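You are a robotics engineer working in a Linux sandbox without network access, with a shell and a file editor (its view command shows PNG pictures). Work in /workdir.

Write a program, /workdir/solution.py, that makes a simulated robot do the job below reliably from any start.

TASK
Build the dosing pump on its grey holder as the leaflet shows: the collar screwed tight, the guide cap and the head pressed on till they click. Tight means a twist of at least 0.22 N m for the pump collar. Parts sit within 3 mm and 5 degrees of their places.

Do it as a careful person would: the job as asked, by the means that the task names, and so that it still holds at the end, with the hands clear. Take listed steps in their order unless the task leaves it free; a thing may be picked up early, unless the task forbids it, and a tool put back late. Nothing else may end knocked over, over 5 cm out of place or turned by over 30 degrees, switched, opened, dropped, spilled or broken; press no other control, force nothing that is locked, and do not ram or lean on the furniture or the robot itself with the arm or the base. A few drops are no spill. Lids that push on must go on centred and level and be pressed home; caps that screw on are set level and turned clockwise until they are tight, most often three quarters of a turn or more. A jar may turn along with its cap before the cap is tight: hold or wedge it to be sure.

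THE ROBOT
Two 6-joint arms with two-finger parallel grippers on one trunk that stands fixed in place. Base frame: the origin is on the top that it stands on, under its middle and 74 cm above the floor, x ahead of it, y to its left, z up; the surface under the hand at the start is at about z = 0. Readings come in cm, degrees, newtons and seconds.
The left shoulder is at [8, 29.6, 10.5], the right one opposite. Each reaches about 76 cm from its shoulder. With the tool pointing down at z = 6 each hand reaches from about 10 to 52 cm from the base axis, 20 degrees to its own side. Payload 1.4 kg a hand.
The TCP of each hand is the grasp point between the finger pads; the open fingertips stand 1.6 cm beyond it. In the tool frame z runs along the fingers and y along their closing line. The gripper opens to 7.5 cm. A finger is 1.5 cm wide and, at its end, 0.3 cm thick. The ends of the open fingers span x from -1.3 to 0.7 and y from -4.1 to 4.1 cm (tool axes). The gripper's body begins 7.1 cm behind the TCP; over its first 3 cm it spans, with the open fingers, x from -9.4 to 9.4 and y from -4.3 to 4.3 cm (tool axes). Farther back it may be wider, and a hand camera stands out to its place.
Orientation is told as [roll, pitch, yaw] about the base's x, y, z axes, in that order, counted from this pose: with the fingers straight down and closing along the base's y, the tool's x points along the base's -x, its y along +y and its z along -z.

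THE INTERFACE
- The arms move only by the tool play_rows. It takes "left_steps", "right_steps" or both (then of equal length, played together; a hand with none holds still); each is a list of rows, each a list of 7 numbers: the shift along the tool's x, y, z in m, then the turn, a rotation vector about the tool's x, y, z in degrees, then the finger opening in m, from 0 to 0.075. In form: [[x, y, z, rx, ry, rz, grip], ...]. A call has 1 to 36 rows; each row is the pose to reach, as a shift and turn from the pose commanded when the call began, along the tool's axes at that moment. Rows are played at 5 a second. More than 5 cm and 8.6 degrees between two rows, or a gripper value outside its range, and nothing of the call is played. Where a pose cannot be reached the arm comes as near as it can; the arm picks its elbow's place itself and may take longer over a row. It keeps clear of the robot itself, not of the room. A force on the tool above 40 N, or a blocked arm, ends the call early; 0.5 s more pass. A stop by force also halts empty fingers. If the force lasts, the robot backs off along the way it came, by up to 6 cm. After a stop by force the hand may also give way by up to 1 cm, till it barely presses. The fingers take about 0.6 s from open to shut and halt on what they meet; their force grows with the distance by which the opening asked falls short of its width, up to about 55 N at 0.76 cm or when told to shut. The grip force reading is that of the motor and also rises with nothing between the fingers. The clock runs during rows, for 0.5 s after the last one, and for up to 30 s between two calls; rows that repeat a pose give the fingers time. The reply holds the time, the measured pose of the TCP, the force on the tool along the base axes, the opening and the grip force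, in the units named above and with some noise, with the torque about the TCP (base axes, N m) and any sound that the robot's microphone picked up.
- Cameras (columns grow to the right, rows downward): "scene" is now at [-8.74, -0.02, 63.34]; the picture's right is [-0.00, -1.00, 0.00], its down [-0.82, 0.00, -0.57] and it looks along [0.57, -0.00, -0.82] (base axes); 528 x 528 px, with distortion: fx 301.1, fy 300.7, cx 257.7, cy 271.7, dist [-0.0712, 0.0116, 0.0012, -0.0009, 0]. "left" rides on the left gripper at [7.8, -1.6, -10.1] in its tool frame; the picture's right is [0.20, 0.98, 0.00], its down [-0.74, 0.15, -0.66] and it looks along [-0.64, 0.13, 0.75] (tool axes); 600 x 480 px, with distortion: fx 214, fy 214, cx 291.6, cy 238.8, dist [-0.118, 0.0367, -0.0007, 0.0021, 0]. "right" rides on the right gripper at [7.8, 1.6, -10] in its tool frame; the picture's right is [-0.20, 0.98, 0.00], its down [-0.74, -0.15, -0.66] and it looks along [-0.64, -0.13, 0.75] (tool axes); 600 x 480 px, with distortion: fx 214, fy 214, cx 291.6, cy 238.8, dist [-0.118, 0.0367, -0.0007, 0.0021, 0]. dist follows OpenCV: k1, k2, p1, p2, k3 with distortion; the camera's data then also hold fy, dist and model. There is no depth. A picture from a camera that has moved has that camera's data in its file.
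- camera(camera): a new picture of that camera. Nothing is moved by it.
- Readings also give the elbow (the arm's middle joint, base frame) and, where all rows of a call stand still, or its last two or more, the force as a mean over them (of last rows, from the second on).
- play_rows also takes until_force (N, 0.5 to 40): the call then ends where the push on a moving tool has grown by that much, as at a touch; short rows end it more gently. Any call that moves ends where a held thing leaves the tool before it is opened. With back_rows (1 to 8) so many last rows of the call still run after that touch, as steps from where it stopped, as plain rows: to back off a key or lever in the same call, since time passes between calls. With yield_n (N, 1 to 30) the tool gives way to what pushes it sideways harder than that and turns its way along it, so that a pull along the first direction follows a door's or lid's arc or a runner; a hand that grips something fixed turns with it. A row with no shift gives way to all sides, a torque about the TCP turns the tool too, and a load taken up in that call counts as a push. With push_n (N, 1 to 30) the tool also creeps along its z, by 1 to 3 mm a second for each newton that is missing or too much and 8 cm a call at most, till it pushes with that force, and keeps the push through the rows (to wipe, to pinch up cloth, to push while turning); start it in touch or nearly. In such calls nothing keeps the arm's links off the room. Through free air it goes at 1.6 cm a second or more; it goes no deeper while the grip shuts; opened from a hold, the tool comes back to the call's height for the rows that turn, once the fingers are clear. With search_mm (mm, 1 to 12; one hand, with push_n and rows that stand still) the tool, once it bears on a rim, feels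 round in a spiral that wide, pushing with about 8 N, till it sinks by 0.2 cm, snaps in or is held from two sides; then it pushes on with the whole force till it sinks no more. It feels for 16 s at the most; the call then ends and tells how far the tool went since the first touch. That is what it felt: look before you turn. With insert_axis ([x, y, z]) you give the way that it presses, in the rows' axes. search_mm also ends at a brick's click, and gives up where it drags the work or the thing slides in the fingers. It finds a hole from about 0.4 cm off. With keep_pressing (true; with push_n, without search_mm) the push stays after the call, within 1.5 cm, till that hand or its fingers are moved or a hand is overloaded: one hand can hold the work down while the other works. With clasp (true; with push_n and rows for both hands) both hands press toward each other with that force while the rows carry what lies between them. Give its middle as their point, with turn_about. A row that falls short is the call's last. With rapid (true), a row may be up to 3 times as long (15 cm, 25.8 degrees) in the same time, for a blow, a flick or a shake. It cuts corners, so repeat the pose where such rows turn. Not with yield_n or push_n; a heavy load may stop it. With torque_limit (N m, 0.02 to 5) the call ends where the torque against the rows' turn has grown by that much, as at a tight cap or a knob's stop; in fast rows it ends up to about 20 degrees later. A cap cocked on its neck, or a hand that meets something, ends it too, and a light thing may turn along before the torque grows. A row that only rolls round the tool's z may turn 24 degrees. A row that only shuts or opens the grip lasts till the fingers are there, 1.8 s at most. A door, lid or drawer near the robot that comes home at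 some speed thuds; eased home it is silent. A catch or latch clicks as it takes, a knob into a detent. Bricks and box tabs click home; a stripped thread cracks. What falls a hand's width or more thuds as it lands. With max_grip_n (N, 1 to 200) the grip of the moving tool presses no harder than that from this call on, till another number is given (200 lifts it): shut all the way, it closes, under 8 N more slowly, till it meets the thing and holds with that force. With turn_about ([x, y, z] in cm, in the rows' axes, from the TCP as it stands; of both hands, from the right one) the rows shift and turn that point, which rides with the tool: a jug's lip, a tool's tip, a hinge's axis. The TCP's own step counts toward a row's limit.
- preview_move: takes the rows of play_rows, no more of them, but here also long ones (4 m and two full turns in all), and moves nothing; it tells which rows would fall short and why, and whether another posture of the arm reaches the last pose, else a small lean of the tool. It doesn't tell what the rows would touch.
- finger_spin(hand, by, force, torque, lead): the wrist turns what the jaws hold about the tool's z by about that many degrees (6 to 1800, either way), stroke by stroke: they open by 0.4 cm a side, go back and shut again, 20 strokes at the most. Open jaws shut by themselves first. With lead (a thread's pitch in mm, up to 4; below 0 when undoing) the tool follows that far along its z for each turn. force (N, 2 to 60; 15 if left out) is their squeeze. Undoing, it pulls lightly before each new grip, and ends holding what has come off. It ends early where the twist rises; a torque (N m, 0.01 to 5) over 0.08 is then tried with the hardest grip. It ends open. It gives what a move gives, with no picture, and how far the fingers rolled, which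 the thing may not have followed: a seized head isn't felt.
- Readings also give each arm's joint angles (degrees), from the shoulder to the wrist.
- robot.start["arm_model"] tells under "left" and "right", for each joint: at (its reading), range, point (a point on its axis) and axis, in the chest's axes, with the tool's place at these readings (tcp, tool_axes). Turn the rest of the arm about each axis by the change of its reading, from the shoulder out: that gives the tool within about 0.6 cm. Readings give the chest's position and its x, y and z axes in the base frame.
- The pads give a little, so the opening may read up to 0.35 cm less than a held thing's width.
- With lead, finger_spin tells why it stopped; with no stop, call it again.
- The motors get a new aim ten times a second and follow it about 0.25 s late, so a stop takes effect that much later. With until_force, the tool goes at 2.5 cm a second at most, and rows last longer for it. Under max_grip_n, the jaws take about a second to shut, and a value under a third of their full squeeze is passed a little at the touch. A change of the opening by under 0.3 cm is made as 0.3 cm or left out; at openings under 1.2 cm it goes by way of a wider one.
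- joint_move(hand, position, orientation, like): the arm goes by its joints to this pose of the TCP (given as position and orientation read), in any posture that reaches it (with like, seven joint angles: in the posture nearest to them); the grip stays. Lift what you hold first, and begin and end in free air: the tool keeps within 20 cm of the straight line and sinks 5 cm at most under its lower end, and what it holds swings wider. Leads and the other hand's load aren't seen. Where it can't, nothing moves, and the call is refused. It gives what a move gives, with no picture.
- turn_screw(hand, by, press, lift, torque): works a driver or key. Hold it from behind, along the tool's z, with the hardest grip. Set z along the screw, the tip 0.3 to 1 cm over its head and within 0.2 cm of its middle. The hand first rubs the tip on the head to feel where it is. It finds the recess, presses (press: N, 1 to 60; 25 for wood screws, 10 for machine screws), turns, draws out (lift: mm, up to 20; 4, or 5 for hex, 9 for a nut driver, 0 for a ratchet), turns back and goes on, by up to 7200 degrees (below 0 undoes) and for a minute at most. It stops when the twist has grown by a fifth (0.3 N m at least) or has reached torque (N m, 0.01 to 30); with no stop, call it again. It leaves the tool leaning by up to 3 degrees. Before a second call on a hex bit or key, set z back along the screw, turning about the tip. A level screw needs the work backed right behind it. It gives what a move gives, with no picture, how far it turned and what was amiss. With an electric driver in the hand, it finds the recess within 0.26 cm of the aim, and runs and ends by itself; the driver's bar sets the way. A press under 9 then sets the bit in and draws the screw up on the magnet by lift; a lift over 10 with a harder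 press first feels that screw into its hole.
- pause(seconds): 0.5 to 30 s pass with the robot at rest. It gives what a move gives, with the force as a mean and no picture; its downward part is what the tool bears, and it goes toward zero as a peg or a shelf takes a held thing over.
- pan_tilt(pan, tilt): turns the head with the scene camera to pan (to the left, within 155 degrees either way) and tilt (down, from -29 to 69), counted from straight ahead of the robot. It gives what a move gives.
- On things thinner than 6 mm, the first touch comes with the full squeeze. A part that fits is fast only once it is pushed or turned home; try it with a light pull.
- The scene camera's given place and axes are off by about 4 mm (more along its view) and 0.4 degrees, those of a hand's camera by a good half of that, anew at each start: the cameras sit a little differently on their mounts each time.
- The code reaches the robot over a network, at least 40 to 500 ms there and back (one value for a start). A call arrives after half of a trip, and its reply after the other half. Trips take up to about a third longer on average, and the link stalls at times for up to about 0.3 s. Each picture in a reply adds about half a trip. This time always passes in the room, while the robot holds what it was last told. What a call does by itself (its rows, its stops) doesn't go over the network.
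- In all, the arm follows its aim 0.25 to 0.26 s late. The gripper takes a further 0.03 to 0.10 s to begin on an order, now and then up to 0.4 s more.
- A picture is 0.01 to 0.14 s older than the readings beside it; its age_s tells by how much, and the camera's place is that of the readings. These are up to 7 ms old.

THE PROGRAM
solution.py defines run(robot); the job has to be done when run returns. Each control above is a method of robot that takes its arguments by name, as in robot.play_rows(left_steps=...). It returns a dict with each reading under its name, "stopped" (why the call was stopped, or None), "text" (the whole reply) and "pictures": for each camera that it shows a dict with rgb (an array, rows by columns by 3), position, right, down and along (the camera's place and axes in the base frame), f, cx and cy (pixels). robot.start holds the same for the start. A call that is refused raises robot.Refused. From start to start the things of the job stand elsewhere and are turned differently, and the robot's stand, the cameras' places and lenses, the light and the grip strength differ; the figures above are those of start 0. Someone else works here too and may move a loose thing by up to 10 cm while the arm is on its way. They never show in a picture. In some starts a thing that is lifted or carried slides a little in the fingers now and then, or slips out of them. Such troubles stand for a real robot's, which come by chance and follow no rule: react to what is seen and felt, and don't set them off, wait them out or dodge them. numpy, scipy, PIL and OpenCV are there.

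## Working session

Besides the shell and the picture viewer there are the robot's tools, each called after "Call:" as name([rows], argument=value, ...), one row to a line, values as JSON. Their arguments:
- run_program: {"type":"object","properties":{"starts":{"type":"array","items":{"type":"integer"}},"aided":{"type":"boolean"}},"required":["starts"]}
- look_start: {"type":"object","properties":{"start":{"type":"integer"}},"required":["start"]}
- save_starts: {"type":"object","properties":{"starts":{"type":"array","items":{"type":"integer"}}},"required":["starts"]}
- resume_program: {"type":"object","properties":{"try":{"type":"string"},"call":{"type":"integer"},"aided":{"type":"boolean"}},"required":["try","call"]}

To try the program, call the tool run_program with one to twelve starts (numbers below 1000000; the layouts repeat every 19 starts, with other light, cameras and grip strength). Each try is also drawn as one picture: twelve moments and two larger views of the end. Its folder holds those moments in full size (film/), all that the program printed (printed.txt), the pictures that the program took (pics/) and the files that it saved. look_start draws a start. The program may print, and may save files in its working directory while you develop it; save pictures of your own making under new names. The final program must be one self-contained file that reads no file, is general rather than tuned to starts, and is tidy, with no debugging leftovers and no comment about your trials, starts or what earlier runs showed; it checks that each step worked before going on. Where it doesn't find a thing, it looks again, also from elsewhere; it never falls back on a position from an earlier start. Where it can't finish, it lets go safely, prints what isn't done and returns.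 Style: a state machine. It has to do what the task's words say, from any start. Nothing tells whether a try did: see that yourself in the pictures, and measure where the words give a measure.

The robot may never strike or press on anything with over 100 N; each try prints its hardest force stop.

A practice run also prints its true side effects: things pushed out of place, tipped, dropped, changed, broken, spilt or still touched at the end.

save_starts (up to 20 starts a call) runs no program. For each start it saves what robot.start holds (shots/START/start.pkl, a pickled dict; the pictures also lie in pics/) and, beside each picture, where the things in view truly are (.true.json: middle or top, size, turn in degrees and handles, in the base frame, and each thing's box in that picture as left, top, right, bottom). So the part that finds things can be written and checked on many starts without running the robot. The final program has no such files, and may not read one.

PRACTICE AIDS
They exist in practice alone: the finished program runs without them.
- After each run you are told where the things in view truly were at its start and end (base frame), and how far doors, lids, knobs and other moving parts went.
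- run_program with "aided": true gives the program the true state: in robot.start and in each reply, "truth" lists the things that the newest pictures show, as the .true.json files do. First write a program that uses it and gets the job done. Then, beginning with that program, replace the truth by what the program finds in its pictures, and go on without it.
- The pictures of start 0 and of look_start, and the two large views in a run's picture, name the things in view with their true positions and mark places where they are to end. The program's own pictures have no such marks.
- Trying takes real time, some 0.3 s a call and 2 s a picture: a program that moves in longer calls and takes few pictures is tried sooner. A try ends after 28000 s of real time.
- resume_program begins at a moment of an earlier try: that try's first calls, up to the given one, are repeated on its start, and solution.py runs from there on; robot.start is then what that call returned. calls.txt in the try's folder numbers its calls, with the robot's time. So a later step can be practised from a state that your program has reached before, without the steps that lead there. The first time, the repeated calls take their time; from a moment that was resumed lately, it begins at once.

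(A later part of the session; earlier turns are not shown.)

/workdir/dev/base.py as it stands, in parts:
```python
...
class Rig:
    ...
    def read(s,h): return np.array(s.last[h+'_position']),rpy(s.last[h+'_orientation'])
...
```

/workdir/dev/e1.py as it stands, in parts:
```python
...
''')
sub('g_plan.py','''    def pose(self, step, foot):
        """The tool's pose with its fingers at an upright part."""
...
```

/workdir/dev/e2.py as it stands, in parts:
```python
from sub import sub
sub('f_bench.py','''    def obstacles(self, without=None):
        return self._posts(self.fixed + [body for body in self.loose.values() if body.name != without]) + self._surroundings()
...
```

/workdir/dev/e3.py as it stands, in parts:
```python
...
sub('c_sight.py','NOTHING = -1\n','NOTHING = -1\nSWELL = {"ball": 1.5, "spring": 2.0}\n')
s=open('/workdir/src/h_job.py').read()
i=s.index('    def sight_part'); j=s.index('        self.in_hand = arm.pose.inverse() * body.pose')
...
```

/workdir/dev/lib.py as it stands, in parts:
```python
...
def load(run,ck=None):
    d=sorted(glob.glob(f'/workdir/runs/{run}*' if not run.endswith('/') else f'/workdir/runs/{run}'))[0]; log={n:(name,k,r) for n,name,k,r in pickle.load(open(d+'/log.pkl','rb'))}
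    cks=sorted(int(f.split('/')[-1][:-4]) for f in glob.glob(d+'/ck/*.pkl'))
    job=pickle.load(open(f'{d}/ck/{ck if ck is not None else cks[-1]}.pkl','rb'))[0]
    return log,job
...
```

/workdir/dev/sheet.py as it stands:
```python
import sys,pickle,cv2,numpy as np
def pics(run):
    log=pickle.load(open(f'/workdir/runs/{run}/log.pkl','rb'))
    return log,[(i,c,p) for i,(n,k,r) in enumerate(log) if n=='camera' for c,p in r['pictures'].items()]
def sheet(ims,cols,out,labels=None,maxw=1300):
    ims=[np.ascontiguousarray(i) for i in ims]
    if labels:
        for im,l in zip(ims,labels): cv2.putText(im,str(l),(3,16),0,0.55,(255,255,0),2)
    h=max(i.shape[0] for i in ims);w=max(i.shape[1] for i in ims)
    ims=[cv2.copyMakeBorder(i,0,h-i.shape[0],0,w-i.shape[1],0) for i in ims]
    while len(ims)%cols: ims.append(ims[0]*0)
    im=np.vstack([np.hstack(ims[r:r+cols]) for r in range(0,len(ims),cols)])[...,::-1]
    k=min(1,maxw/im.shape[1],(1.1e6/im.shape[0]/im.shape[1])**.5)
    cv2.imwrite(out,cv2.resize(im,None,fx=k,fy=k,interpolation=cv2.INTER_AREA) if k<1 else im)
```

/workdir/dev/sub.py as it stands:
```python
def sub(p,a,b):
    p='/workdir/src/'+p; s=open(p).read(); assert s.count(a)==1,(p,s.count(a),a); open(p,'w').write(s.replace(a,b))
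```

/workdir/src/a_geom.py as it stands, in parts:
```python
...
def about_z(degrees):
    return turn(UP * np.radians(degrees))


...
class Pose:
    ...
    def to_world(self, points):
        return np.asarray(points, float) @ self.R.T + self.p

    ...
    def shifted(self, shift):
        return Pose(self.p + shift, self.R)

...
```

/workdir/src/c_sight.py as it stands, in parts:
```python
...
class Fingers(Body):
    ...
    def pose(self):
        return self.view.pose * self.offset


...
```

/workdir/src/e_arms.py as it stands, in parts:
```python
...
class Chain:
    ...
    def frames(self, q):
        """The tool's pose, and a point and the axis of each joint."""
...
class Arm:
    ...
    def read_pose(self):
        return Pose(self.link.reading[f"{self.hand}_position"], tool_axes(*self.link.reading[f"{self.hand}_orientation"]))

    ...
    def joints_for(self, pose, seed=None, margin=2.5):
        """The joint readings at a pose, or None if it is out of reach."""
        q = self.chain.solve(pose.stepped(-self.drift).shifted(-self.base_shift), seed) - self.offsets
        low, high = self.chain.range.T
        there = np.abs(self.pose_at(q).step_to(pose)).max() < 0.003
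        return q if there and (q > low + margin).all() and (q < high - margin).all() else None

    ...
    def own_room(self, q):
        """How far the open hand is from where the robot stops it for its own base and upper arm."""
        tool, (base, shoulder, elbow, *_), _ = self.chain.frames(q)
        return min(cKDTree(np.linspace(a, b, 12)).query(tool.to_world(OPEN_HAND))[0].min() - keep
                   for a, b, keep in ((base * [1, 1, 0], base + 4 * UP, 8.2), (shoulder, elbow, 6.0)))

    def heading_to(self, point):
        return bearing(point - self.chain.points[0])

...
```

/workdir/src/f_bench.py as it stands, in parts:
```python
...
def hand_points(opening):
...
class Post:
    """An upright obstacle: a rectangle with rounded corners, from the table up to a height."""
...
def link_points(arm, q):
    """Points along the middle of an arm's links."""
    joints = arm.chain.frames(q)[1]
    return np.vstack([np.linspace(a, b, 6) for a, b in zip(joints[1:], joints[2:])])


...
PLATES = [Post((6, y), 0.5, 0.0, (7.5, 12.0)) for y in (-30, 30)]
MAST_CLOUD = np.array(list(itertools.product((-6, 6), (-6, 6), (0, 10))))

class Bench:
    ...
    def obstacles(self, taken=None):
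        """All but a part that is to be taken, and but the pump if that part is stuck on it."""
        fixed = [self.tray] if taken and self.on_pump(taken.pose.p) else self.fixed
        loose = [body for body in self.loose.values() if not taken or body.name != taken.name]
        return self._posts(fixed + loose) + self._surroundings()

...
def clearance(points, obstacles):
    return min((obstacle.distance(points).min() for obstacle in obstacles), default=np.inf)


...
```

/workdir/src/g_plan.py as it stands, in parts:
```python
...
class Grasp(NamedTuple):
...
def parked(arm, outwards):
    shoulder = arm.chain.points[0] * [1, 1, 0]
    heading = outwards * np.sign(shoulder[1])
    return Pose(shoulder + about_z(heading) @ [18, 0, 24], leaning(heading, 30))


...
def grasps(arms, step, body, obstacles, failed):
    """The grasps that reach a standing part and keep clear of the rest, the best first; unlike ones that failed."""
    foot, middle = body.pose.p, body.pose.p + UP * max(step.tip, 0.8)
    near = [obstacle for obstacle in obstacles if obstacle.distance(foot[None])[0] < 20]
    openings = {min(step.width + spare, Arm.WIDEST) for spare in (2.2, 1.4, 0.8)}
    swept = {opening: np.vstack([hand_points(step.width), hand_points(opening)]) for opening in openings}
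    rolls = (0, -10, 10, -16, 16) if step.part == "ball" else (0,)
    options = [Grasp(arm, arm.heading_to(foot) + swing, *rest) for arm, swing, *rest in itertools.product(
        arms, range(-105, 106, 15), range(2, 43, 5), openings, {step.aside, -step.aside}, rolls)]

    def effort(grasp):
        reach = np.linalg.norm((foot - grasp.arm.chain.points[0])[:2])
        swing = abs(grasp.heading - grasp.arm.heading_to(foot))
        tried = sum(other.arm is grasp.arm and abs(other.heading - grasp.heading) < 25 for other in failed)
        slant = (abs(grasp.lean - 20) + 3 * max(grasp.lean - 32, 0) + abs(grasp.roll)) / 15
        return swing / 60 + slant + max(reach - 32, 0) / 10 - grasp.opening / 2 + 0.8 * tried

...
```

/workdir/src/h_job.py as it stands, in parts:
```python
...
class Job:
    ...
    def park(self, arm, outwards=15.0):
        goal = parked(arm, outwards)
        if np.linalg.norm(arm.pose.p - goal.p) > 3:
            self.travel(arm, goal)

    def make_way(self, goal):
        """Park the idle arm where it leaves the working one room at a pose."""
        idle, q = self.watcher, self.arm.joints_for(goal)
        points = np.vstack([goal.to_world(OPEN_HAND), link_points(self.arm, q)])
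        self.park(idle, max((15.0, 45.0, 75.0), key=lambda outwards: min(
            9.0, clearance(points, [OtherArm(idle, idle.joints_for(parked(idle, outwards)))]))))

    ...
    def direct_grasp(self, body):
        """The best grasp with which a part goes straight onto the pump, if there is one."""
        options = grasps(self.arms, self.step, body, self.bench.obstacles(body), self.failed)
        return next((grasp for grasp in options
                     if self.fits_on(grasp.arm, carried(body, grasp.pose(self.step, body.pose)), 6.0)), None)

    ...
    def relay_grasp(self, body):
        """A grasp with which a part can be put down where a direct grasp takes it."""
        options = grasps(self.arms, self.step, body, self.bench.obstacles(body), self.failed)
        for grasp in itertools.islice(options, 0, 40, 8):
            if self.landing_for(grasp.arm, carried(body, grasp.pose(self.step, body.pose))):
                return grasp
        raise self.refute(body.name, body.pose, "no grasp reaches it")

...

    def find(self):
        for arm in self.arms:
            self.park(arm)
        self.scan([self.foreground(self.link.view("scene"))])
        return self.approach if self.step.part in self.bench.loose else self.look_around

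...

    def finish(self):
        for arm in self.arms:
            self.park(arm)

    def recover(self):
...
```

Call:
run_program(starts=[60,53,52,40,42,43,44,47], aided=true)

```text
start 60: the program ran to its end; ended at 1023 s after 569 calls; force stops 0; side effects: none; picture: runs/033_start60/film.png
truly, at the start (base frame, cm): gasket middle [33.6, 6.9, 1.9], turned -90.0 degrees; pump barrel middle [18.8, 27.7, 4.2], turned -63.0 degrees; valve ball middle [33.6, 24.4, 0.8], turned -135.0 degrees; ball cage middle [42.4, -4.3, 0.9], turned 164.0 degrees; pump spring middle [43.9, -10.8, 1.5], turned -39.0 degrees; piston middle [13.4, -6.6, 3.8], turned -77.0 degrees; pump collar middle [42.1, 6.9, 1.1], turned -3.0 degrees; guide cap middle [25.8, -16.5, 1.0], turned 11.0 degrees; pump head middle [38.2, -23.2, 1.5], turned 173.0 degrees; blue dish soap bottle middle [36.0, 30.0, 6.9], turned -83.0 degrees; green screw cap middle [25.5, 31.0, 1.8], turned -90.0 degrees; blue nozzle middle [22.5, 37.0, 0.9], turned -90.0 degrees; yellow nozzle middle [23.5, 43.0, 0.9], turned -90.0 degrees; leaflet middle [56.9, -9.0, 13.3], turned -90.0 degrees; green dust cover middle [22.5, 50.0, 1.3], turned -90.0 degrees; leaflet middle [56.9, 54.0, 13.3], turned -90.0 degrees
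truly, at the end (base frame, cm): piston middle [28.0, -5.0, 11.6], turned -102.0 degrees; pump collar middle [28.0, -5.0, 7.9], turned -37.0 degrees; guide cap middle [27.9, -5.0, 10.3], turned 25.0 degrees; pump head middle [27.9, -7.5, 15.4], turned -91.0 degrees; blue dish soap bottle middle [36.0, 30.0, 6.9], turned -83.0 degrees; green screw cap middle [25.5, 31.0, 1.8], turned -90.0 degrees; blue nozzle middle [22.5, 37.0, 0.9], turned -90.0 degrees; yellow nozzle middle [23.5, 43.0, 0.9], turned -90.0 degrees; green dust cover middle [22.5, 50.0, 1.3], turned -90.0 degrees; leaflet middle [56.9, 54.0, 13.3], turned -90.0 degrees; green dish soap bottle middle [37.0, 70.0, 6.9], turned -99.0 degrees; leaflet middle [56.9, -9.0, 13.3], turned -90.0 degrees
barrel: it is not where it was seen
barrel: the right arm fell short
barrel: the right arm fell short
barrel: the right arm fell short
barrel: the right arm fell short
barrel: the right arm fell short
barrel: the right arm fell short
barrel: the right arm fell short
END
finish_

start 53: the program ran to its end; ended at 1014 s after 528 calls; force stops 0; side effects: none; picture: runs/033_start53/film.png
truly, at the start (base frame, cm): gasket middle [38.7, 12.5, 1.9], turned -90.0 degrees; pump barrel middle [53.0, 22.6, 4.2], turned 79.0 degrees; valve ball middle [43.9, 8.5, 0.8], turned 46.0 degrees; ball cage middle [48.2, 16.5, 0.9], turned 178.0 degrees; pump spring middle [43.0, -3.4, 1.5], turned 57.0 degrees; piston middle [40.3, -20.9, 3.8], turned 167.0 degrees; pump collar middle [22.1, 10.0, 1.1], turned 170.0 degrees; guide cap middle [17.4, -16.1, 1.0], turned -116.0 degrees; pump head middle [33.9, -9.8, 1.5], turned 82.0 degrees; blue dish soap bottle middle [41.0, 35.0, 6.9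], turned -83.0 degrees; green screw cap middle [30.5, 36.0, 1.8], turned -90.0 degrees; blue nozzle middle [27.5, 42.0, 0.9], turned -90.0 degrees; leaflet middle [60.4, -8.4, 13.3], turned -92.0 degrees; yellow nozzle middle [28.5, 48.0, 0.9], turned -90.0 degrees; green dust cover middle [27.5, 55.0, 1.3], turned -90.0 degrees; leaflet middle [61.9, 59.0, 13.3], turned -90.0 degrees
truly, at the end (base frame, cm): piston middle [33.0, 0.0, 11.6], turned -164.0 degrees; pump collar middle [33.0, 0.0, 7.9], turned 165.0 degrees; guide cap middle [33.0, 0.0, 10.3], turned -74.0 degrees; pump head middle [33.1, -2.5, 15.4], turned -89.0 degrees; green screw cap middle [30.5, 36.0, 1.8], turned -90.0 degrees; blue nozzle middle [27.5, 42.0, 0.9], turned -90.0 degrees; blue dish soap bottle middle [41.0, 35.0, 6.9], turned -83.0 degrees; yellow nozzle middle [28.5, 48.0, 0.9], turned -90.0 degrees
END
finish_

start 52: the program ran to its end; ended at 853 s after 477 calls; force stops 0; side effects: none; picture: runs/033_start52/film.png
truly, at the start (base frame, cm): gasket middle [38.5, 12.3, 1.9], turned -92.0 degrees; pump barrel middle [26.8, 5.5, 4.2], turned -115.0 degrees; valve ball middle [23.1, 17.5, 0.8], turned 39.0 degrees; ball cage middle [35.0, 29.9, 0.9], turned 49.0 degrees; pump spring middle [46.8, 3.8, 1.5], turned 10.0 degrees; piston middle [41.4, -12.2, 3.8], turned 167.0 degrees; pump collar middle [35.8, -20.6, 1.1], turned -178.0 degrees; guide cap middle [29.8, -28.5, 1.0], turned 85.0 degrees; pump head middle [18.7, 2.6, 1.5], turned 90.0 degrees; green screw cap middle [30.5, 36.0, 1.8], turned -90.0 degrees; blue dish soap bottle middle [41.0, 35.0, 6.9], turned -83.0 degrees; blue nozzle middle [27.5, 42.0, 0.9], turned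 -90.0 degrees; yellow nozzle middle [28.5, 48.0, 0.9], turned -90.0 degrees; green dust cover middle [27.5, 55.0, 1.3], turned -90.0 degrees; leaflet middle [61.7, -4.8, 13.3], turned -90.0 degrees; leaflet middle [61.9, 59.0, 13.3], turned -90.0 degrees
truly, at the end (base frame, cm): piston middle [33.1, -0.1, 11.6], turned -172.0 degrees; pump collar middle [33.0, 0.0, 7.9], turned -154.0 degrees; guide cap middle [33.0, -0.1, 10.3], turned 129.0 degrees; pump head middle [33.1, -2.6, 15.5], turned -91.0 degrees; green screw cap middle [30.5, 36.0, 1.8], turned -90.0 degrees; blue nozzle middle [27.5, 42.0, 0.9], turned -90.0 degrees; blue dish soap bottle middle [41.0, 35.0, 6.9], turned -83.0 degrees; yellow nozzle middle [28.5, 48.0, 0.9], turned -90.0 degrees; green dust cover middle [27.5, 55.0, 1.3], turned -90.0 degrees
END
finish_

start 40: the program ran to its end; ended at 923 s after 485 calls; force stops 1, the hardest at 40 N; side effects: none; picture: runs/033_start40/film.png
truly, at the start (base frame, cm): gasket middle [39.5, 12.7, 1.9], turned -94.0 degrees; pump barrel middle [44.3, 5.3, 4.2], turned 69.0 degrees; valve ball middle [24.1, 23.1, 0.8], turned 61.0 degrees; ball cage middle [31.7, -9.5, 0.9], turned 1.0 degrees; pump spring middle [38.6, 21.4, 1.5], turned -97.0 degrees; piston middle [31.9, -26.8, 3.8], turned -95.0 degrees; pump collar middle [40.5, -11.4, 1.1], turned -77.0 degrees; guide cap middle [40.9, -29.6, 1.0], turned 165.0 degrees; pump head middle [24.5, -19.0, 1.5], turned 135.0 degrees; green screw cap middle [30.5, 36.0, 1.8], turned -90.0 degrees; blue dish soap bottle middle [41.0, 35.0, 6.9], turned -83.0 degrees; blue nozzle middle [27.5, 42.0, 0.9], turned -90.0 degrees; yellow nozzle middle [28.5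, 48.0, 0.9], turned -90.0 degrees; green dust cover middle [27.5, 55.0, 1.3], turned -90.0 degrees; leaflet middle [61.2, -2.4, 13.3], turned -96.0 degrees; leaflet middle [61.9, 59.0, 13.3], turned -90.0 degrees
truly, at the end (base frame, cm): piston middle [33.0, 0.0, 11.6], turned -58.0 degrees; pump collar middle [33.0, 0.0, 7.9], turned -65.0 degrees; guide cap middle [32.9, 0.0, 10.3], turned -147.0 degrees; pump head middle [33.1, -2.5, 15.4], turned -89.0 degrees; green screw cap middle [30.5, 36.0, 1.8], turned -90.0 degrees; blue nozzle middle [27.5, 42.0, 0.9], turned -90.0 degrees; blue dish soap bottle middle [41.0, 35.0, 6.9], turned -83.0 degrees; yellow nozzle middle [28.5, 48.0, 0.9], turned -90.0 degrees; green dust cover middle [27.5, 55.0, 1.3], turned -90.0 degrees
barrel: it is not where it was seen
END
finish_

start 42: the program ran to its end; ended at 918 s after 465 calls; force stops 0; side effects: none; picture: runs/033_start42/film.png
truly, at the start (base frame, cm): gasket middle [38.7, 12.5, 1.9], turned -90.0 degrees; pump barrel middle [21.9, 5.8, 4.2], turned -36.0 degrees; valve ball middle [42.7, 17.9, 0.8], turned 176.0 degrees; ball cage middle [49.9, 21.1, 0.9], turned 158.0 degrees; pump spring middle [23.1, -0.9, 1.5], turned 117.0 degrees; piston middle [47.1, 3.7, 3.8], turned 70.0 degrees; pump collar middle [36.8, -25.5, 1.1], turned 90.0 degrees; guide cap middle [47.3, -26.0, 1.0], turned 104.0 degrees; pump head middle [37.9, -13.9, 1.5], turned 24.0 degrees; blue dish soap bottle middle [41.0, 35.0, 6.9], turned -83.0 degrees; green screw cap middle [30.5, 36.0, 1.8], turned -90.0 degrees; blue nozzle middle [27.5, 42.0, 0.9], turned -90.0 degrees; yellow nozzle middle [28.5, 48.0, 0.9], turned -90.0 degrees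; leaflet middle [62.0, -5.0, 13.3], turned -91.0 degrees; green dust cover middle [27.5, 55.0, 1.3], turned -90.0 degrees; leaflet middle [61.9, 59.0, 13.3], turned -90.0 degrees
truly, at the end (base frame, cm): piston middle [33.1, -0.1, 11.6], turned 54.0 degrees; pump collar middle [33.0, 0.0, 7.9], turned 121.0 degrees; guide cap middle [33.0, -0.1, 10.3], turned 148.0 degrees; pump head middle [33.1, -2.6, 15.4], turned -89.0 degrees; green screw cap middle [30.5, 36.0, 1.8], turned -90.0 degrees; blue nozzle middle [27.5, 42.0, 0.9], turned -90.0 degrees; blue dish soap bottle middle [41.0, 35.0, 6.9], turned -83.0 degrees; yellow nozzle middle [28.5, 48.0, 0.9], turned -90.0 degrees
END
finish_

start 43: the program ran to its end; ended at 901 s after 519 calls; force stops 0; side effects: none; picture: runs/033_start43/film.png
truly, at the start (base frame, cm): gasket middle [38.7, 12.5, 1.9], turned -90.0 degrees; pump barrel middle [26.8, 21.7, 4.2], turned -51.0 degrees; valve ball middle [45.0, 1.1, 0.8], turned 69.0 degrees; ball cage middle [19.0, 10.2, 0.9], turned -63.0 degrees; pump spring middle [32.0, -11.8, 1.5], turned 49.0 degrees; piston middle [23.4, -26.9, 3.8], turned -7.0 degrees; pump collar middle [21.7, -9.5, 1.1], turned 117.0 degrees; guide cap middle [42.0, -10.7, 1.0], turned 45.0 degrees; pump head middle [44.1, -29.7, 1.5], turned 120.0 degrees; blue dish soap bottle middle [41.0, 35.0, 6.9], turned -83.0 degrees; green screw cap middle [30.5, 36.0, 1.8], turned -90.0 degrees; blue nozzle middle [27.5, 42.0, 0.9], turned -90.0 degrees; yellow nozzle middle [28.5, 48.0, 0.9], turned -90.0 degrees; leaflet middle [60.7, -0.7, 13.3], turned -92.0 degrees; green dust cover middle [27.5, 55.0, 1.3], turned -90.0 degrees; leaflet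 middle [61.9, 59.0, 13.3], turned -90.0 degrees
truly, at the end (base frame, cm): pump barrel middle [33.0, 0.0, 6.0], turned -80.0 degrees; piston middle [33.1, 0.0, 11.6], turned 77.0 degrees; pump collar middle [33.0, 0.0, 7.9], turned 104.0 degrees; guide cap middle [33.0, 0.0, 10.3], turned 64.0 degrees; pump head middle [33.1, -2.5, 15.4], turned -90.0 degrees; green screw cap middle [30.5, 36.0, 1.8], turned -90.0 degrees; blue nozzle middle [27.5, 42.0, 0.9], turned -90.0 degrees; blue dish soap bottle middle [41.0, 35.0, 6.9], turned -83.0 degrees; yellow nozzle middle [28.5, 48.0, 0.9], turned -90.0 degrees
END
finish_

start 44: the simulator could not run this start; take another

start 47: the program ran to its end; ended at 904 s after 450 calls; force stops 0; side effects: none; picture: runs/033_start47/film.png
truly, at the start (base frame, cm): gasket middle [38.7, 12.5, 1.9], turned -90.0 degrees; pump barrel middle [21.6, 13.2, 4.2], turned -176.0 degrees; valve ball middle [44.1, -5.4, 0.8], turned 142.0 degrees; ball cage middle [43.0, 4.5, 0.9], turned -42.0 degrees; pump spring middle [40.3, -29.9, 1.5], turned -4.0 degrees; piston middle [40.3, -22.3, 3.8], turned -175.0 degrees; pump collar middle [24.1, -16.9, 1.1], turned -51.0 degrees; guide cap middle [21.4, -2.4, 1.0], turned -19.0 degrees; pump head middle [37.9, -6.7, 1.5], turned 66.0 degrees; green screw cap middle [30.5, 36.0, 1.8], turned -90.0 degrees; blue dish soap bottle middle [41.0, 35.0, 6.9], turned -83.0 degrees; blue nozzle middle [27.5, 42.0, 0.9], turned -90.0 degrees; yellow nozzle middle [28.5, 48.0, 0.9], turned -90.0 degrees; green dust cover middle [27.5, 55.0, 1.3], turned -90.0 degrees; leaflet middle [62.7, 5.8, 13.3], turned -89.0 degrees; leaflet middle [61.9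, 59.0, 13.3], turned -90.0 degrees
truly, at the end (base frame, cm): piston middle [33.1, -0.1, 11.6], turned -144.0 degrees; pump collar middle [33.0, 0.0, 7.9], turned -44.0 degrees; guide cap middle [33.0, 0.0, 10.3], turned -29.0 degrees; pump head middle [33.1, -2.5, 15.4], turned -89.0 degrees; green screw cap middle [30.5, 36.0, 1.8], turned -90.0 degrees; blue nozzle middle [27.5, 42.0, 0.9], turned -90.0 degrees; blue dish soap bottle middle [41.0, 35.0, 6.9], turned -83.0 degrees; yellow nozzle middle [28.5, 48.0, 0.9], turned -90.0 degrees
END
finish_
```

```bash
cd /workdir/dev && awk '/find_barrel/{f=1} /find_ball/{f=0} f' ../runs/033_start60/out.txt | grep -v "slide err\|  held" | cut -c1-330 | head -50; echo; awk '/find_barrel/{f=1} /carry_barrel/{f=0} f' ../runs/033_start40/out.txt | grep -v "slide err\|  held" | cut -c1-200 | head -20;  grep -n -B6 "passed its limit" ../runs/033_start40/out.txt | cut -c1-140
```

```text
== 63 t=106.1 cpu=32 find_barrel
  scan 1 cap(25,-16) cage(42,-4) coll(42,7) head(40,-23) pist(13,-6) ball(33,25) barr(19,29) spri(43,-11)
== 66 t=114.7 cpu=36 approach_barrel
  grasp right [77.7  42.    5.72  0.    0.  ] radial 78
== 68 t=132.5 cpu=40 pick_barrel
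  part [18.28 28.55  0.01] sup 0.43 toolerr [0.07 0.63 3.51] true [18.8, 27.7, 4.2] tilt 0 z [0.0, 8.4]
barrel: it is not where it was seen
== 69 t=132.5 cpu=40 recover_barrel
== 69 t=132.5 cpu=40 find_barrel
   [70 play_rows] None ['left hand out of reach, approached as far as the arm can: row 13 (row 13: the arm would meet the other arm; short by 0.3 cm and 1.0 degrees)']
     anchor left
  scan 1 cap(25,-16) cage(42,-4) coll(42,7) head(40,-23) pist(13,-6) ball(33,25) spri(43,-11)
== 73 t=143.8 cpu=44 look_around_barrel
     anchor right
  scan 9 cap(25,-16) cage(42,-4) coll(42,7) head(40,-23) pist(13,-6) ball(33,25) spri(43,-11) barr(18,28)
== 93 t=176.9 cpu=56 approach_barrel
   [95 play_rows] None ['right hand out of reach, approached as far as the arm can: row 29 (row 29: the arm would meet the other arm; short by 1.6 cm and 1.0 degrees)']
     anchor right
barrel: the right arm fell short
== 95 t=198.2 cpu=59 recover_barrel
== 95 t=198.2 cpu=59 find_barrel
  scan 1 cap(25,-16) cage(42,-4) coll(42,7) head(40,-23) pist(13,-6) ball(33,25) spri(43,-11) barr(18,28)
== 98 t=208.9 cpu=64 approach_barrel
     anchor right
   [101 play_rows] None ['right hand out of reach, approached as far as the arm can: row 28 (row 28: the arm would meet the other arm; short by 2.0 cm and 2.0 degrees)']
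     anchor right
barrel: the right arm fell short
== 101 t=226.5 cpu=67 recover_barrel
== 101 t=226.5 cpu=67 find_barrel
     anchor right
  scan 1 cap(25,-16) cage(42,-4) coll(42,7) head(40,-23) pist(13,-6) ball(33,25) spri(43,-11) barr(18,28)
== 105 t=238.4 cpu=71 approach_barrel
  grasp right [48.59 42.    5.72  0.    0.  ] radial 79
== 107 t=254.3 cpu=75 pick_barrel
  part [18.51 28.28  0.01] sup 0.93 toolerr [-1.1  -0.3   3.96] true [18.8, 27.7, 4.2] tilt 0 z [0.0, 8.4]
  part [18.47 28.24  0.01] sup 0.94 toolerr [0.2  0.2  1.82] true [18.8, 27.7, 4.2] tilt 0 z [0.0, 8.4]
     anchor right
  part [18.49 28.21  0.01] sup 0.86 toolerr [ 0.1  -0.07  0.59] true [18.8, 27.7, 4.2] tilt 0 z [0.0, 8.4]
  grip (4.32,) 4.29 0.1
   [114 play_rows] None ['right hand out of reach, approached as far as the arm can: row 1 (row 1: the arm would meet the other arm; short by 0.8 cm and 1.0 degrees)']
     anchor right
   [115 play_rows] None ['right hand out of reach, approached as far as the arm can: row 1 (row 1: the arm would meet the other arm; short by 1.8 cm and 2.0 degrees)']
     anchor right
barrel: the right arm fell short
== 115 t=261.7 cpu=76 recover_barrel
  grip (5.720000000000001,) 5.71 0.1
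   [117 play_rows] None ['right hand out of reach, approached as far as the arm can: row 1 (row 1: the arm would meet the other arm; short by 0.4 cm and 2.0 degrees)']
     anchor right
barrel: the right arm fell short
== 117 t=263.7 cpu=76 recover_barrel

== 59 t=106.7 cpu=26 find_barrel
  scan 1 cap(40,-29) cage(31,-9) head(25,-20) coll(40,-11) pist(31,-26) ball(24,24) spri(38,22) barr(44,6)
== 62 t=115.6 cpu=30 approach_barrel
  grasp left [-32.99  22.     5.72   0.     0.  ] radial -33
== 63 t=123.5 cpu=30 pick_barrel
  part [44.35  4.03  0.  ] sup 0.11 toolerr [-0.78  2.19  4.29] true [42.4, -0.3, 4.2] tilt 0 z [0.0, 8.4]
barrel: it is not where it was seen
== 64 t=123.5 cpu=30 recover_barrel
== 64 t=123.5 cpu=30 find_barrel
  scan 1 cap(40,-29) cage(31,-9) head(25,-20) coll(40,-11) pist(31,-26) ball(24,24) spri(38,22)
== 66 t=128.0 cpu=33 look_around_barrel
  scan 9 cap(40,-29) cage(31,-9) head(25,-20) coll(40,-11) pist(31,-26) ball(24,24) spri(38,22) barr(42,-0)
== 85 t=164.2 cpu=41 approach_barrel
  grasp right [39.8  22.    5.72  0.    0.  ] radial 40
== 86 t=172.8 cpu=41 pick_barrel
  part [41.62  0.19 -0.  ] sup 0.88 toolerr [ 0.39 -0.17  4.35] true [42.4, -0.3, 4.2] tilt 0 z [0.0, 8.4]
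  part [41.62  0.19 -0.01] sup 0.92 toolerr [0.07 0.01 1.77] true [42.4, -0.3, 4.2] tilt 0 z [0.0, 8.4]
  part [41.62  0.2  -0.02] sup 0.89 toolerr [ 0.04 -0.01  0.83] true [42.4, -0.3, 4.2] tilt 0 z [0.0, 8.4]
  grip (4.32,) 4.29 0.1
  part [41.63  0.21 -0.03] sup 0.83 toolerr [-0.02 -0.01 -0.  ] true [42.4, -0.3, 4.2] tilt 0 z [0.0, 8.4]
416-   load -4.0 [ 0.02 -0.05 14.9 ] 0.3 [-3.0, -3.7, 2.6]
417-   load -7.0 [ 0.03 -0.1  14.92] 0.3 [2.0, 2.6, 9.4]
418-   load -10.0 [-0.08 -0.26 14.46] 1.5 [-1.1, -2.0, 6.5]
419-   load -13.0 [-0.15 -0.19 14.39] 0.3 [2.4, 1.8, 12.9]
420-   load -16.0 [-0.01 -0.07 14.15] 1.0 [-2.1, -4.1, 15.3]
421-   load -19.0 [-0.04 -0.32 14.13] 0.4 [0.9, 0.7, 19.4]
422:   [475 play_rows] stopped in row 7 (right hand): the force on the tool passed its limit at 40 N (the readings are from after the stop);
```

```bash
cd /workdir/dev && awk '/== 117 /{f=1} /find_ball/{f=0} f' ../runs/033_start60/out.txt | grep -v "slide err\|  held\|anchor" | cut -c1-170 | sed 's/out of reach, approached as far as the arm can//' | head -48; cat > /tmp/w.py <<'E'
from lib import *
log=load('033_start60/',0)[0]
a=cv2.imread(glob.glob('/workdir/runs/033_start60/fits/0069*')[0])[...,::-1]
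sheet([log[69][2]['pictures']['right']['rgb'][::-1,::-1],a],2,'/workdir/view/a.png')
E
PYTHONPATH=.:$PYTHONPATH python /tmp/w.py
```

```text
== 117 t=263.7 cpu=76 recover_barrel
  grip (5.720000000000001,) 5.71 0.1
   [119 play_rows] None ['right hand : row 1 (row 1: the arm would meet the other arm; short by 0.4 cm and 2.0 degrees)']
barrel: the right arm fell short
== 119 t=265.5 cpu=76 recover_barrel
  grip (5.720000000000001,) 5.71 0.1
   [121 play_rows] None ['right hand : row 1 (row 1: the arm would meet the other arm; short by 0.3 cm and 2.0 degrees)']
barrel: the right arm fell short
== 121 t=267.3 cpu=76 recover_barrel
  grip (5.720000000000001,) 5.71 0.0
   [123 play_rows] None ['right hand : row 1 (row 1: the arm would meet the other arm; short by 0.3 cm and 2.0 degrees)']
barrel: the right arm fell short
== 123 t=269.1 cpu=76 recover_barrel
  grip (5.720000000000001,) 5.71 0.0
== 125 t=271.9 cpu=76 find_barrel
   [126 play_rows] None ['left hand : row 6 (row 6: the arm would meet the other arm; short by 0.6 cm and 2.0 degrees)']
  scan 1 cap(25,-16) cage(42,-4) coll(42,7) head(40,-23) pist(13,-6) ball(33,25) spri(43,-11) barr(18,28)
== 130 t=282.2 cpu=80 approach_barrel
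  grasp right [77.87 42.    5.72  0.    0.  ] radial 78
== 132 t=300.6 cpu=85 pick_barrel
  part [18.08 28.26  0.02] sup 0.88 toolerr [0.09 0.28 3.83] true [18.8, 27.7, 4.2] tilt 0 z [0.0, 8.4]
   [134 play_rows] None ['right hand : row 1 (row 1: the arm would meet the other arm; short by 0.5 cm and 1.0 degrees)']
  part [18.07 28.17  0.02] sup 0.92 toolerr [0.08 0.33 2.64] true [18.8, 27.7, 4.2] tilt 0 z [0.0, 8.4]
  part [18.06 28.15  0.02] sup 0.92 toolerr [0.01 0.05 0.37] true [18.8, 27.7, 4.2] tilt 0 z [0.0, 8.4]
  grip (4.32,) 4.29 0.0
  part [18.07 28.17  0.02] sup 0.92 toolerr [0.01 0.09 0.07] true [18.8, 27.7, 4.2] tilt 1 z [0.0, 8.5]
  grip (0, 25) 3.46 21.3
== 143 t=311.2 cpu=86 carry_barrel
== 145 t=321.1 cpu=86 align_barrel
     nudge err [0.01 0.01]
== 156 t=329.1 cpu=90 insert_barrel
     nudge err [-0.12]
== 165 t=339.9 cpu=93 let_go_barrel
  grip (4.82,) 4.79 0.0
== 167 t=344.0 cpu=93 check_barrel
  built barrel [-0.12 -0.11  1.93] tilt 0.3 yaw -90.5 0.83 true [27.9, -5.1, 6.0] tilt 0 z [1.8, 10.2]
== 169 t=344.0 cpu=94 done_barrel
```

View /workdir/view/a.png

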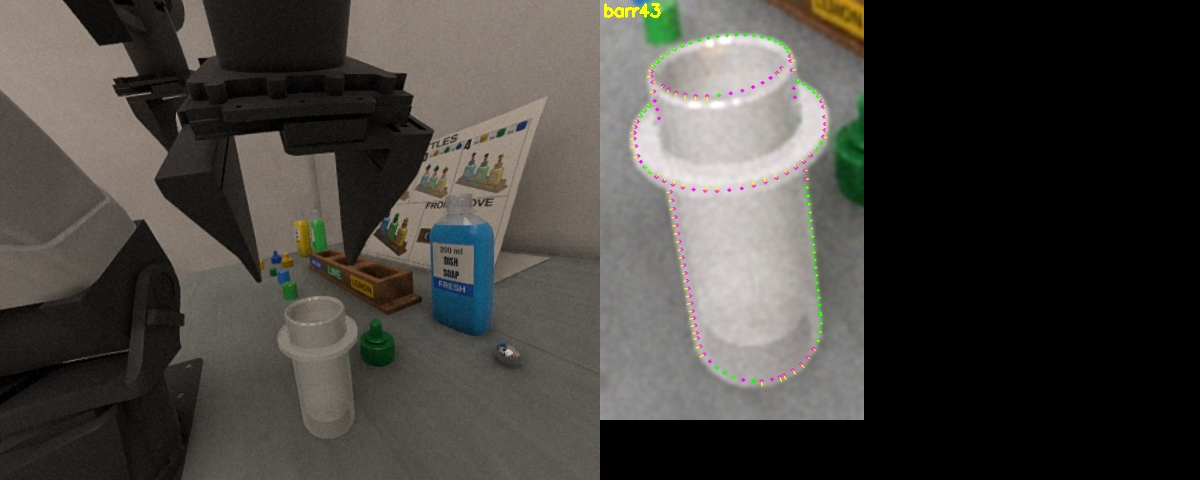

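```bash
cd /workdir/dev && cat t36.py | cut -c1-220; cat > /tmp/w.py <<'E'
from lib import *
log,job=load('033_start60/',132)
L,R=job.arms
for n in [68,70,95,101,107,109,111,113,114,115,117,119,121,123,126,132,134,136,138,139,140,142]:
    if 'left_position' not in log[n][2]: continue
    job.link.reading=log[n][2]
    tool,jr,_=R.chain.frames(R.q); _,(base,sh,el,*_),_=L.chain.frames(L.q)
    P=tool.to_world(OPEN_HAND); out=[]
    for a,b in((base*[1,1,0],base+4*UP),(sh,el)):
        d,i=cKDTree(np.linspace(a,b,20)).query(P); k=d.argmin(); out+=[round(d[k],1),OPEN_HAND[k].round(0),round(i[k]/19,1)]
    lk=cKDTree(link_points(L,L.q)).query(link_points(R,R.q))[0].min()
    print(n,'STOP' if 'would meet' in log[n][2]['text'] else '    ',tool.p.round(1),log[n][2]['right_orientation'],'L',L.q[:2].round(),*out,round(lk,1))
print(base,sh,el)
E
PYTHONPATH=.:$PYTHONPATH python /tmp/w.py
```

```text
from lib import *
import lib,re
part=sys.argv[1]; cases=[]
for d in sorted(glob.glob('/workdir/runs/02[678]*')):
    run=d.split('/')[-1]; s=int(run[9:]); T=true_bodies(truth_of_start(s).values()); txt=open(d+'/out.txt').read(); log=None
    for m in re.finditer(r'== (\d+) t=\S+ cpu=\S+ pick_'+part+r'\n((?:[^=].*\n)*)',txt):
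        if len(re.findall(r'part \[(.*?)\]',m.group(2)))<4: continue
        log=log or load(run+'/',0)[0]; n=int(m.group(1)); job=upgrade(pickle.load(open(f'{d}/ck/{n}.pkl','rb'))[0])
        h=job.bench.holder.pose.p; t=T[part].pose.p+h-np.array([28 if h[0]<30.5 else 33,-5 if h[1]<-2.5 else 0,0])
        if np.linalg.norm((job.bench.loose[part].pose.p-t)[:2])>2.5: continue
        cams=[k for k in range(n+1,n+30) if k in log and log[k][0]=='camera'][:4]
        cases.append((run,pickle.dumps(job),{k:log[k] for k in range(n-3,cams[-1]+1)},cams,t)); break
def evaluate(label,show=False):
    E=[];ims=[];lab=[]
    for run,pj,log,cams,t in cases:
        job=pickle.loads(pj); body=job.bench.loose[part]; body.solids=SHAPES[part]; stand=body.pose; views=[]; sh=[]
        for k in cams:
            job.arm.look=lambda:job_at(log,job,k); sh.append(job.sight_part(body,stand,views,24 if k!=cams[-1] else 4))
        E.append(np.r_[((body.pose.p-t)@about_z(job.grasp.heading))[:2],min(sh[:3]),job.grasp.lean])
        if show: v=views[-1]; c=v.project(body.pose.p+UP*.8).astype(int); ims.append(overlay(v,[body],4,np.r_[c-24,c+24])); lab.append(f'{run[9:]} {E[-1][0]:.1f}')
    E=np.array(E); print(label,'along',E[:,0].round(1),'\n   mean',E[:,:2].mean(0),'sd',E[:,:2].std(0),'minshare',E[:,2].min().round(2))
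    if show: print('lean',E[:,3]); sheet(ims,6,'/workdir/view/a.png',lab)
if __name__=='__main__':
    evaluate('now')
    E0=Ball.edges
    for r,hh,cut,swell in ((.8,.8,.5,.3),(.76,.8,.5,.3),(.76,.8,.1,.3),(.76,.8,-.3,.5),(.7,.9,.2,.3)):
        def edges(self,eye,sp):
            p,t=E0(self,eye,sp); e=unit(eye); up=unit(UP-e*e[2]); k=p@up>cut*self.radius; return p[k],t[k]
        Ball.edges=edges; SHAPES['ball'][:]=[Ball('steel',r,hh)]; SWELL['ball']=swell
        evaluate(str((r,hh,cut,swell)),show=(r,cut)==(.76,.1))
68      [18.  29.9 13.3] [-5.5, -44.5, 85.9] L [-74. -31.] 7.8 [ 1.  5. -2.] 1.0 5.8 [-1.  6. -6.] 0.3 12.1
70 STOP [18.  30.  13.3] [-5.5, -44.6, 85.9] L [-16. -30.] 7.8 [ 1.  5. -2.] 1.0 6.2 [1. 4. 0.] 0.0 12.6
95 STOP [18.1 27.8 13.8] [-4.3, -39.5, 84.5] L [-74. -31.] 8.6 [1. 4. 1.] 1.0 6.4 [-2.  6. -6.] 0.4 12.7
101 STOP [18.3 27.9 14.5] [-4.6, -40.1, 84.7] L [-73. -31.] 9.0 [1. 4. 1.] 1.0 6.7 [-1.  6. -6.] 0.4 12.8
107      [16.4 28.6 13.9] [-2.9, -44.8, 55.5] L [-44. -31.] 6.8 [ 1.  5. -3.] 1.0 3.7 [ 1.  6. -7.] 0.3 10.7
109      [17.8 28.9 11.8] [-2.7, -45.3, 54.1] L [-44. -31.] 6.2 [ 1.  6. -5.] 1.0 4.3 [ 1.  6. -7.] 0.2 11.6
111      [17.5 28.8 10.6] [-2.5, -45.5, 54.2] L [-44. -31.] 5.2 [ 1.  6. -6.] 1.0 3.8 [ 1.  6. -7.] 0.2 11.0
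113      [17.5 28.8 10.6] [-2.4, -45.7, 54.1] L [-44. -31.] 5.3 [ 1.  6. -6.] 1.0 3.8 [ 1.  6. -7.] 0.2 11.0
114 STOP [17.5 28.8 10.6] [-2.3, -45.7, 54.1] L [-44. -31.] 5.2 [ 1.  6. -6.] 1.0 3.8 [ 1.  6. -7.] 0.2 11.0
115 STOP [17.5 28.8 10.6] [-2.3, -45.7, 54.1] L [-44. -31.] 5.2 [ 1.  6. -6.] 1.0 3.8 [ 1.  6. -7.] 0.2 11.0
117 STOP [17.5 28.8 10.6] [-2.3, -45.7, 54.1] L [-44. -31.] 5.2 [ 1.  6. -6.] 1.0 3.8 [ 1.  6. -7.] 0.2 11.0
119 STOP [17.5 28.8 10.6] [-2.3, -45.7, 54.0] L [-44. -31.] 5.2 [ 1.  6. -6.] 1.0 3.8 [ 1.  6. -7.] 0.2 11.0
121 STOP [17.5 28.8 10.6] [-2.3, -45.7, 54.0] L [-44. -31.] 5.2 [ 1.  6. -6.] 1.0 3.8 [ 1.  6. -7.] 0.2 11.0
123 STOP [17.5 28.8 10.6] [-2.3, -45.7, 54.0] L [-44. -31.] 5.2 [ 1.  6. -6.] 1.0 3.8 [ 1.  6. -7.] 0.2 11.0
126 STOP [17.5 28.7 15.4] [-1.4, -46.7, 53.5] L [-19. -31.] 8.3 [ 8.  4. -7.] 1.0 5.6 [ 1.  6. -6.] 0.3 11.5
132      [17.8 29.3 13.7] [-5.7, -45.3, 86.3] L [-73. -31.] 8.0 [ 1.  5. -2.] 1.0 5.9 [-1.  6. -6.] 0.3 12.1
134 STOP [17.8 29.2 12.6] [-5.7, -44.6, 86.2] L [-73. -32.] 7.5 [ 1.  5. -2.] 1.0 5.7 [-2.  6. -6.] 0.3 11.9
139      [17.8 29.  10.5] [-5.8, -45.8, 86.2] L [-73. -31.] 6.9 [-0.  6. -4.] 1.0 5.6 [-4.  6. -6.] 0.3 11.9
140      [17.8 29.  10.2] [-5.7, -46.2, 85.9] L [-73. -31.] 6.7 [-0.  6. -4.] 1.0 5.5 [-4.  6. -6.] 0.3 11.9
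142      [17.8 29.1 10.3] [-5.7, -46.3, 85.9] L [-73. -31.] 6.8 [-0.  6. -4.] 1.0 5.6 [-4.  6. -6.] 0.3 11.9
[ 5.98 30.    6.42] [ 6.55 31.92 10.51] [ 2.63 18.7  33.02]
```

```bash
cd /workdir/dev && cat > /tmp/w.py <<'E'
from lib import *
log,job=load('033_start60/',66)
L,R=job.arms; body=job.bench.loose['barrel']; body.pose=Pose((18.5,28.2,0)); step=job.step
obs=job.bench.obstacles(body)
print(L.chain.range.T,L.offsets)
for swing in range(-135,136,15):
    row=[]
    for lean in (-13,-3,7,17,27,37,42):
        g=Grasp(L,L.heading_to(body.pose.p)+swing,lean,4.92,0.); t=g.pose(step,body.pose)
        qs=[L.joints_for(t.shifted(UP*z),margin=4) for z in (0,4.5)]
        if any(q is None for q in qs): row.append('     --     '); continue
        row.append(f'{min(L.own_room(q) for q in qs):5.1f} {clearance(t.to_world(hand_points(4.92)),obs):5.1f} ')
    print(f'{swing:4d}','|'.join(row))
E
PYTHONPATH=.:$PYTHONPATH python /tmp/w.py; grep -h "would meet" ../runs/0[23]*/out.txt | sed 's/.*(row [0-9]*: //; s/; short.*//' | sort | uniq -c
```

```text
[[-148.  -88.    2.  -88.    2. -118.]
 [ 173.  118.  175.   88.  178.  118.]] [ 1.01  0.57 -1.12  1.12  1.7  -1.21]
-135      --     |     --     |     --     |     --     |     --     |     --     |     --     
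-120      --     |     --     |     --     |     --     |     --     |     --     |     --     
-105      --     |     --     |     --     |     --     |     --     |     --     |     --     
 -90      --     | -0.8   4.6 |     --     |     --     |     --     |     --     |     --     
 -75      --     | -0.4   4.4 | -0.7   4.4 | -1.0   4.4 |     --     |     --     |     --     
 -60      --     |  0.1   4.3 | -0.5   4.3 | -0.9   4.3 | -1.5   4.3 |     --     |     --     
 -45      --     | -1.8   4.3 | -2.5   4.4 | -3.2   4.4 | -3.6   4.4 | -3.6   4.4 | -3.5   4.3 
 -30      --     | -3.2   4.4 | -4.0   4.5 | -5.7   4.5 | -6.5   4.6 | -6.4   4.6 | -6.3   4.6 
 -15      --     | -2.5   4.3 | -3.7   4.8 | -5.7   4.8 | -7.3   4.8 | -7.4   4.9 | -7.9   4.9 
   0      --     | -2.3   4.5 | -3.5   5.2 | -5.6   5.2 | -7.0   5.3 | -7.3   5.3 | -7.8   5.3 
  15      --     | -2.8   5.3 | -3.9   5.8 | -6.0   5.8 | -7.7   5.8 | -7.7   5.8 | -7.8   5.9 
  30      --     | -2.6   4.8 | -3.3   6.4 | -4.6   6.4 | -5.1   6.4 | -5.2   6.4 | -5.2   6.4 
  45      --     | -0.4   4.2 | -1.3   5.8 | -2.0   6.2 | -2.4   6.3 | -2.7   6.3 |     --     
  60      --     |  0.4   5.2 | -0.3   5.7 | -1.0   5.7 | -1.7   5.7 |     --     |     --     
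  75      --     | -0.2   5.0 | -0.5   5.1 | -0.8   5.1 |     --     |     --     |     --     
  90      --     | -0.3   4.7 |     --     |     --     |     --     |     --     |     --     
 105      --     |     --     |     --     |     --     |     --     |     --     |     --     
 120      --     |     --     |     --     |     --     |     --     |     --     |     --     
 135      --     |     --     |     --     |     --     |     --     |     --     |     --     
     54 the arm would meet the other arm
     28 the arm would meet the robot's body
```

```bash
cd /workdir/dev && cat > /tmp/w.py <<'E'
from lib import *
import re,os
for d in sorted(glob.glob('/workdir/runs/0[23]*')):
    if not os.path.exists(d+'/out.txt'): continue
    ev=re.findall(r'\[(\d+) play_rows\].*?(left|right) hand out of reach.*would meet the (\w+)',open(d+'/out.txt').read())
    if not ev: continue
    run=d.split('/')[-1]
    if run=='033_start60': continue
    try: log,job=load(run+'/',0)
    except Exception as e: print(run,'x'); continue
    seen=set()
    for n,h,what in ev:
        job.link.reading=log[int(n)][2]; A=[a for a in job.arms if a.hand==h][0]; B=[a for a in job.arms if a.hand!=h][0]
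        key=tuple(A.read_pose.p.round(0))
        if key in seen: continue
        seen.add(key)
        tool=A.read_pose; out=[]
        for arm in (A,B):
          _,(base,sh,el,*_),_=arm.chain.frames(arm.q)
          for a,b in((base*[1,1,0],base+4*UP),(sh,el)):
            T=cKDTree(np.linspace(a,b,20)); out.append('%.1f/%.1f'%tuple(T.query(tool.to_world(hand_points(o)))[0].min() for o in (7.5,A.opening)))
        hh=cKDTree(B.read_pose.to_world(hand_points(B.opening))).query(tool.to_world(hand_points(A.opening)))[0].min()
        print(run,n,h[0],what,tool.p.round(0),'o',A.opening,*out,'hands %.1f'%hh)
E
PYTHONPATH=.:$PYTHONPATH python /tmp/w.py 2>&1 | tail -40
```

```text
023_start1 x
025_start22 160 r other [17. 28. 16.] o 5.7 43.7/43.7 21.5/21.5 8.4/8.9 5.4/6.2 hands 0.5
025_start22 163 r other [17. 28. 15.] o 5.7 43.7/43.7 21.9/21.9 8.2/8.7 5.4/6.2 hands 0.7
025_start22 192 r other [17. 27. 15.] o 5.7 43.1/43.1 21.9/21.9 8.0/8.6 5.3/6.2 hands 0.9
026_start21 123 r other [ 23. -11.  18.] o 7.49 17.7/17.7 13.2/13.2 40.5/40.5 21.3/21.3 hands 1.6
026_start28 41 r other [ 24. -12.  18.] o 7.5 17.9/17.9 13.3/13.3 40.9/40.9 29.6/29.6 hands 1.2
027_start29 47 r other [ 25. -15.  18.] o 7.5 17.7/17.7 12.5/12.5 45.2/45.2 34.1/34.1 hands 1.2
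027_start29 51 r other [ 25. -14.  17.] o 7.5 17.8/17.8 12.6/12.6 43.1/43.1 31.9/31.9 hands 1.3
027_start29 74 l other [32. -2. 13.] o 0.6 28.9/28.9 20.4/20.4 33.2/35.4 31.1/33.0 hands 1.5
027_start33 42 r other [ 25. -14.  18.] o 7.5 17.6/17.6 12.8/12.8 44.1/44.1 32.5/32.5 hands 1.2
027_start33 46 r other [ 24. -13.  17.] o 7.5 17.8/17.8 13.0/13.0 42.4/42.4 31.0/31.0 hands 0.9
027_start33 53 l other [31. -2. 12.] o 0.62 28.6/28.6 21.0/21.0 32.3/34.4 30.2/32.2 hands 0.9
027_start37 44 r other [ 24. -13.  17.] o 7.5 17.8/17.8 12.6/12.6 40.8/40.8 28.0/28.0 hands 1.8
027_start45 114 l other [28. -6. 15.] o 1.48 30.5/30.5 19.9/19.9 28.1/30.6 26.2/28.6 hands 1.5
027_start45 118 l other [28. -6. 14.] o 1.48 30.1/30.1 20.4/20.4 27.8/30.1 25.9/28.2 hands 1.7
027_start45 134 l other [28. -6. 13.] o 1.48 30.0/30.0 20.6/20.6 27.7/30.0 25.7/28.1 hands 1.7
```

```bash
cd /workdir/dev && cat > /tmp/x.py <<'E'
from sub import sub
sub('g_plan.py','range(-105, 106, 15), range(2, 43, 5), openings','range(-105, 106, 15), range(-8, 43, 5), openings')
sub('g_plan.py','near = [obstacle for obstacle in obstacles if','near = [obstacle for obstacle in obstacles + SHOULDERS if')
sub('g_plan.py','about_z(heading) @ [18, 0, 24]','about_z(heading) @ [max(18, outwards / 3), 0, 24]')
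sub('f_bench.py','''MAST_CLOUD =''','''SHOULDERS = [Post((6, y), 15.0, 6.5) for y in (-30, 30)]
MAST_CLOUD =''')
sub('h_job.py','''    def make_way(self, goal):''','''    def park_both(self):
        for arm in sorted(self.arms, key=lambda arm: -np.linalg.norm(arm.pose.p - arm.chain.points[0])):
            self.park(arm)

    def make_way(self, goal):''')
sub('h_job.py','''    def find(self):
        for arm in self.arms:
            self.park(arm)
''','''    def find(self):
        self.park_both()
''')
sub('h_job.py','''    def finish(self):
        for arm in self.arms:
            self.park(arm)
''','''    def finish(self):
        self.park_both()
''')
E
PYTHONPATH=. python /tmp/x.py
cat > /tmp/w.py <<'E'
from lib import *
import time
log,job=load('033_start60/',66)
for a in job.arms: a.drift=np.zeros(6)
for p in ((18.5,28.2),(19,29),(17.5,28),(16.5,28),(17,22),(14,20),(18,-29),(12,-18)):
    body=job.bench.loose['barrel']; body.pose=Pose(p+(0,)); t=time.time()
    d=job.direct_grasp(body)
    try: r=job.relay_grasp(body)
    except Setback: r=None; job.bench.loose['barrel']=body
    f=lambda g:g and (g.arm.hand,round(g.heading-g.arm.heading_to(body.pose.p)),g.lean,round(g.opening,1))
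    print(p,f(d),f(r),round(time.time()-t,1))
E
PYTHONPATH=.:$PYTHONPATH python /tmp/w.py; python rep.py 031_start22,031_start41 barrel
```

```text
(18.5, 28.2) ('right', 15, 42, 5.7) ('left', -60, -8, 5.7) 3.4
(19, 29) ('right', 0, 42, 5.7) ('left', 60, -3, 5.7) 3.8
(17.5, 28) ('right', 30, 42, 5.7) ('right', 30, 42, 5.7) 3.9
(16.5, 28) ('right', 30, 42, 4.3) ('right', 30, 42, 4.3) 3.2
(17, 22) ('right', 0, 27, 5.7) ('left', 75, 17, 5.7) 1.2
(14, 20) ('right', 15, 22, 5.7) ('right', 15, 22, 5.7) 0.9
(18, -29) ('left', -15, 42, 4.3) ('right', 60, -8, 5.7) 2.5
(12, -18) ('right', -75, 22, 5.7) ('right', -75, 22, 5.7) 0.6
031_start22
  66 barr 68 o3.49 9x 88/56>80/65 d0.21 z1.81 t0.3 T0/1.8 a1   r0/42|-0.04 -0.12 1.76 0.2 0.88 0 z 1.8, 10.2
031_start41
  65 barr 91 o3.49 9x 84/18>78/59 d0.07 z1.92 t0.4 T1/1.8 a1   r-0/42|-0.14 -0.04 1.9 0.4 0.83 0 z 1.8, 10.2
```

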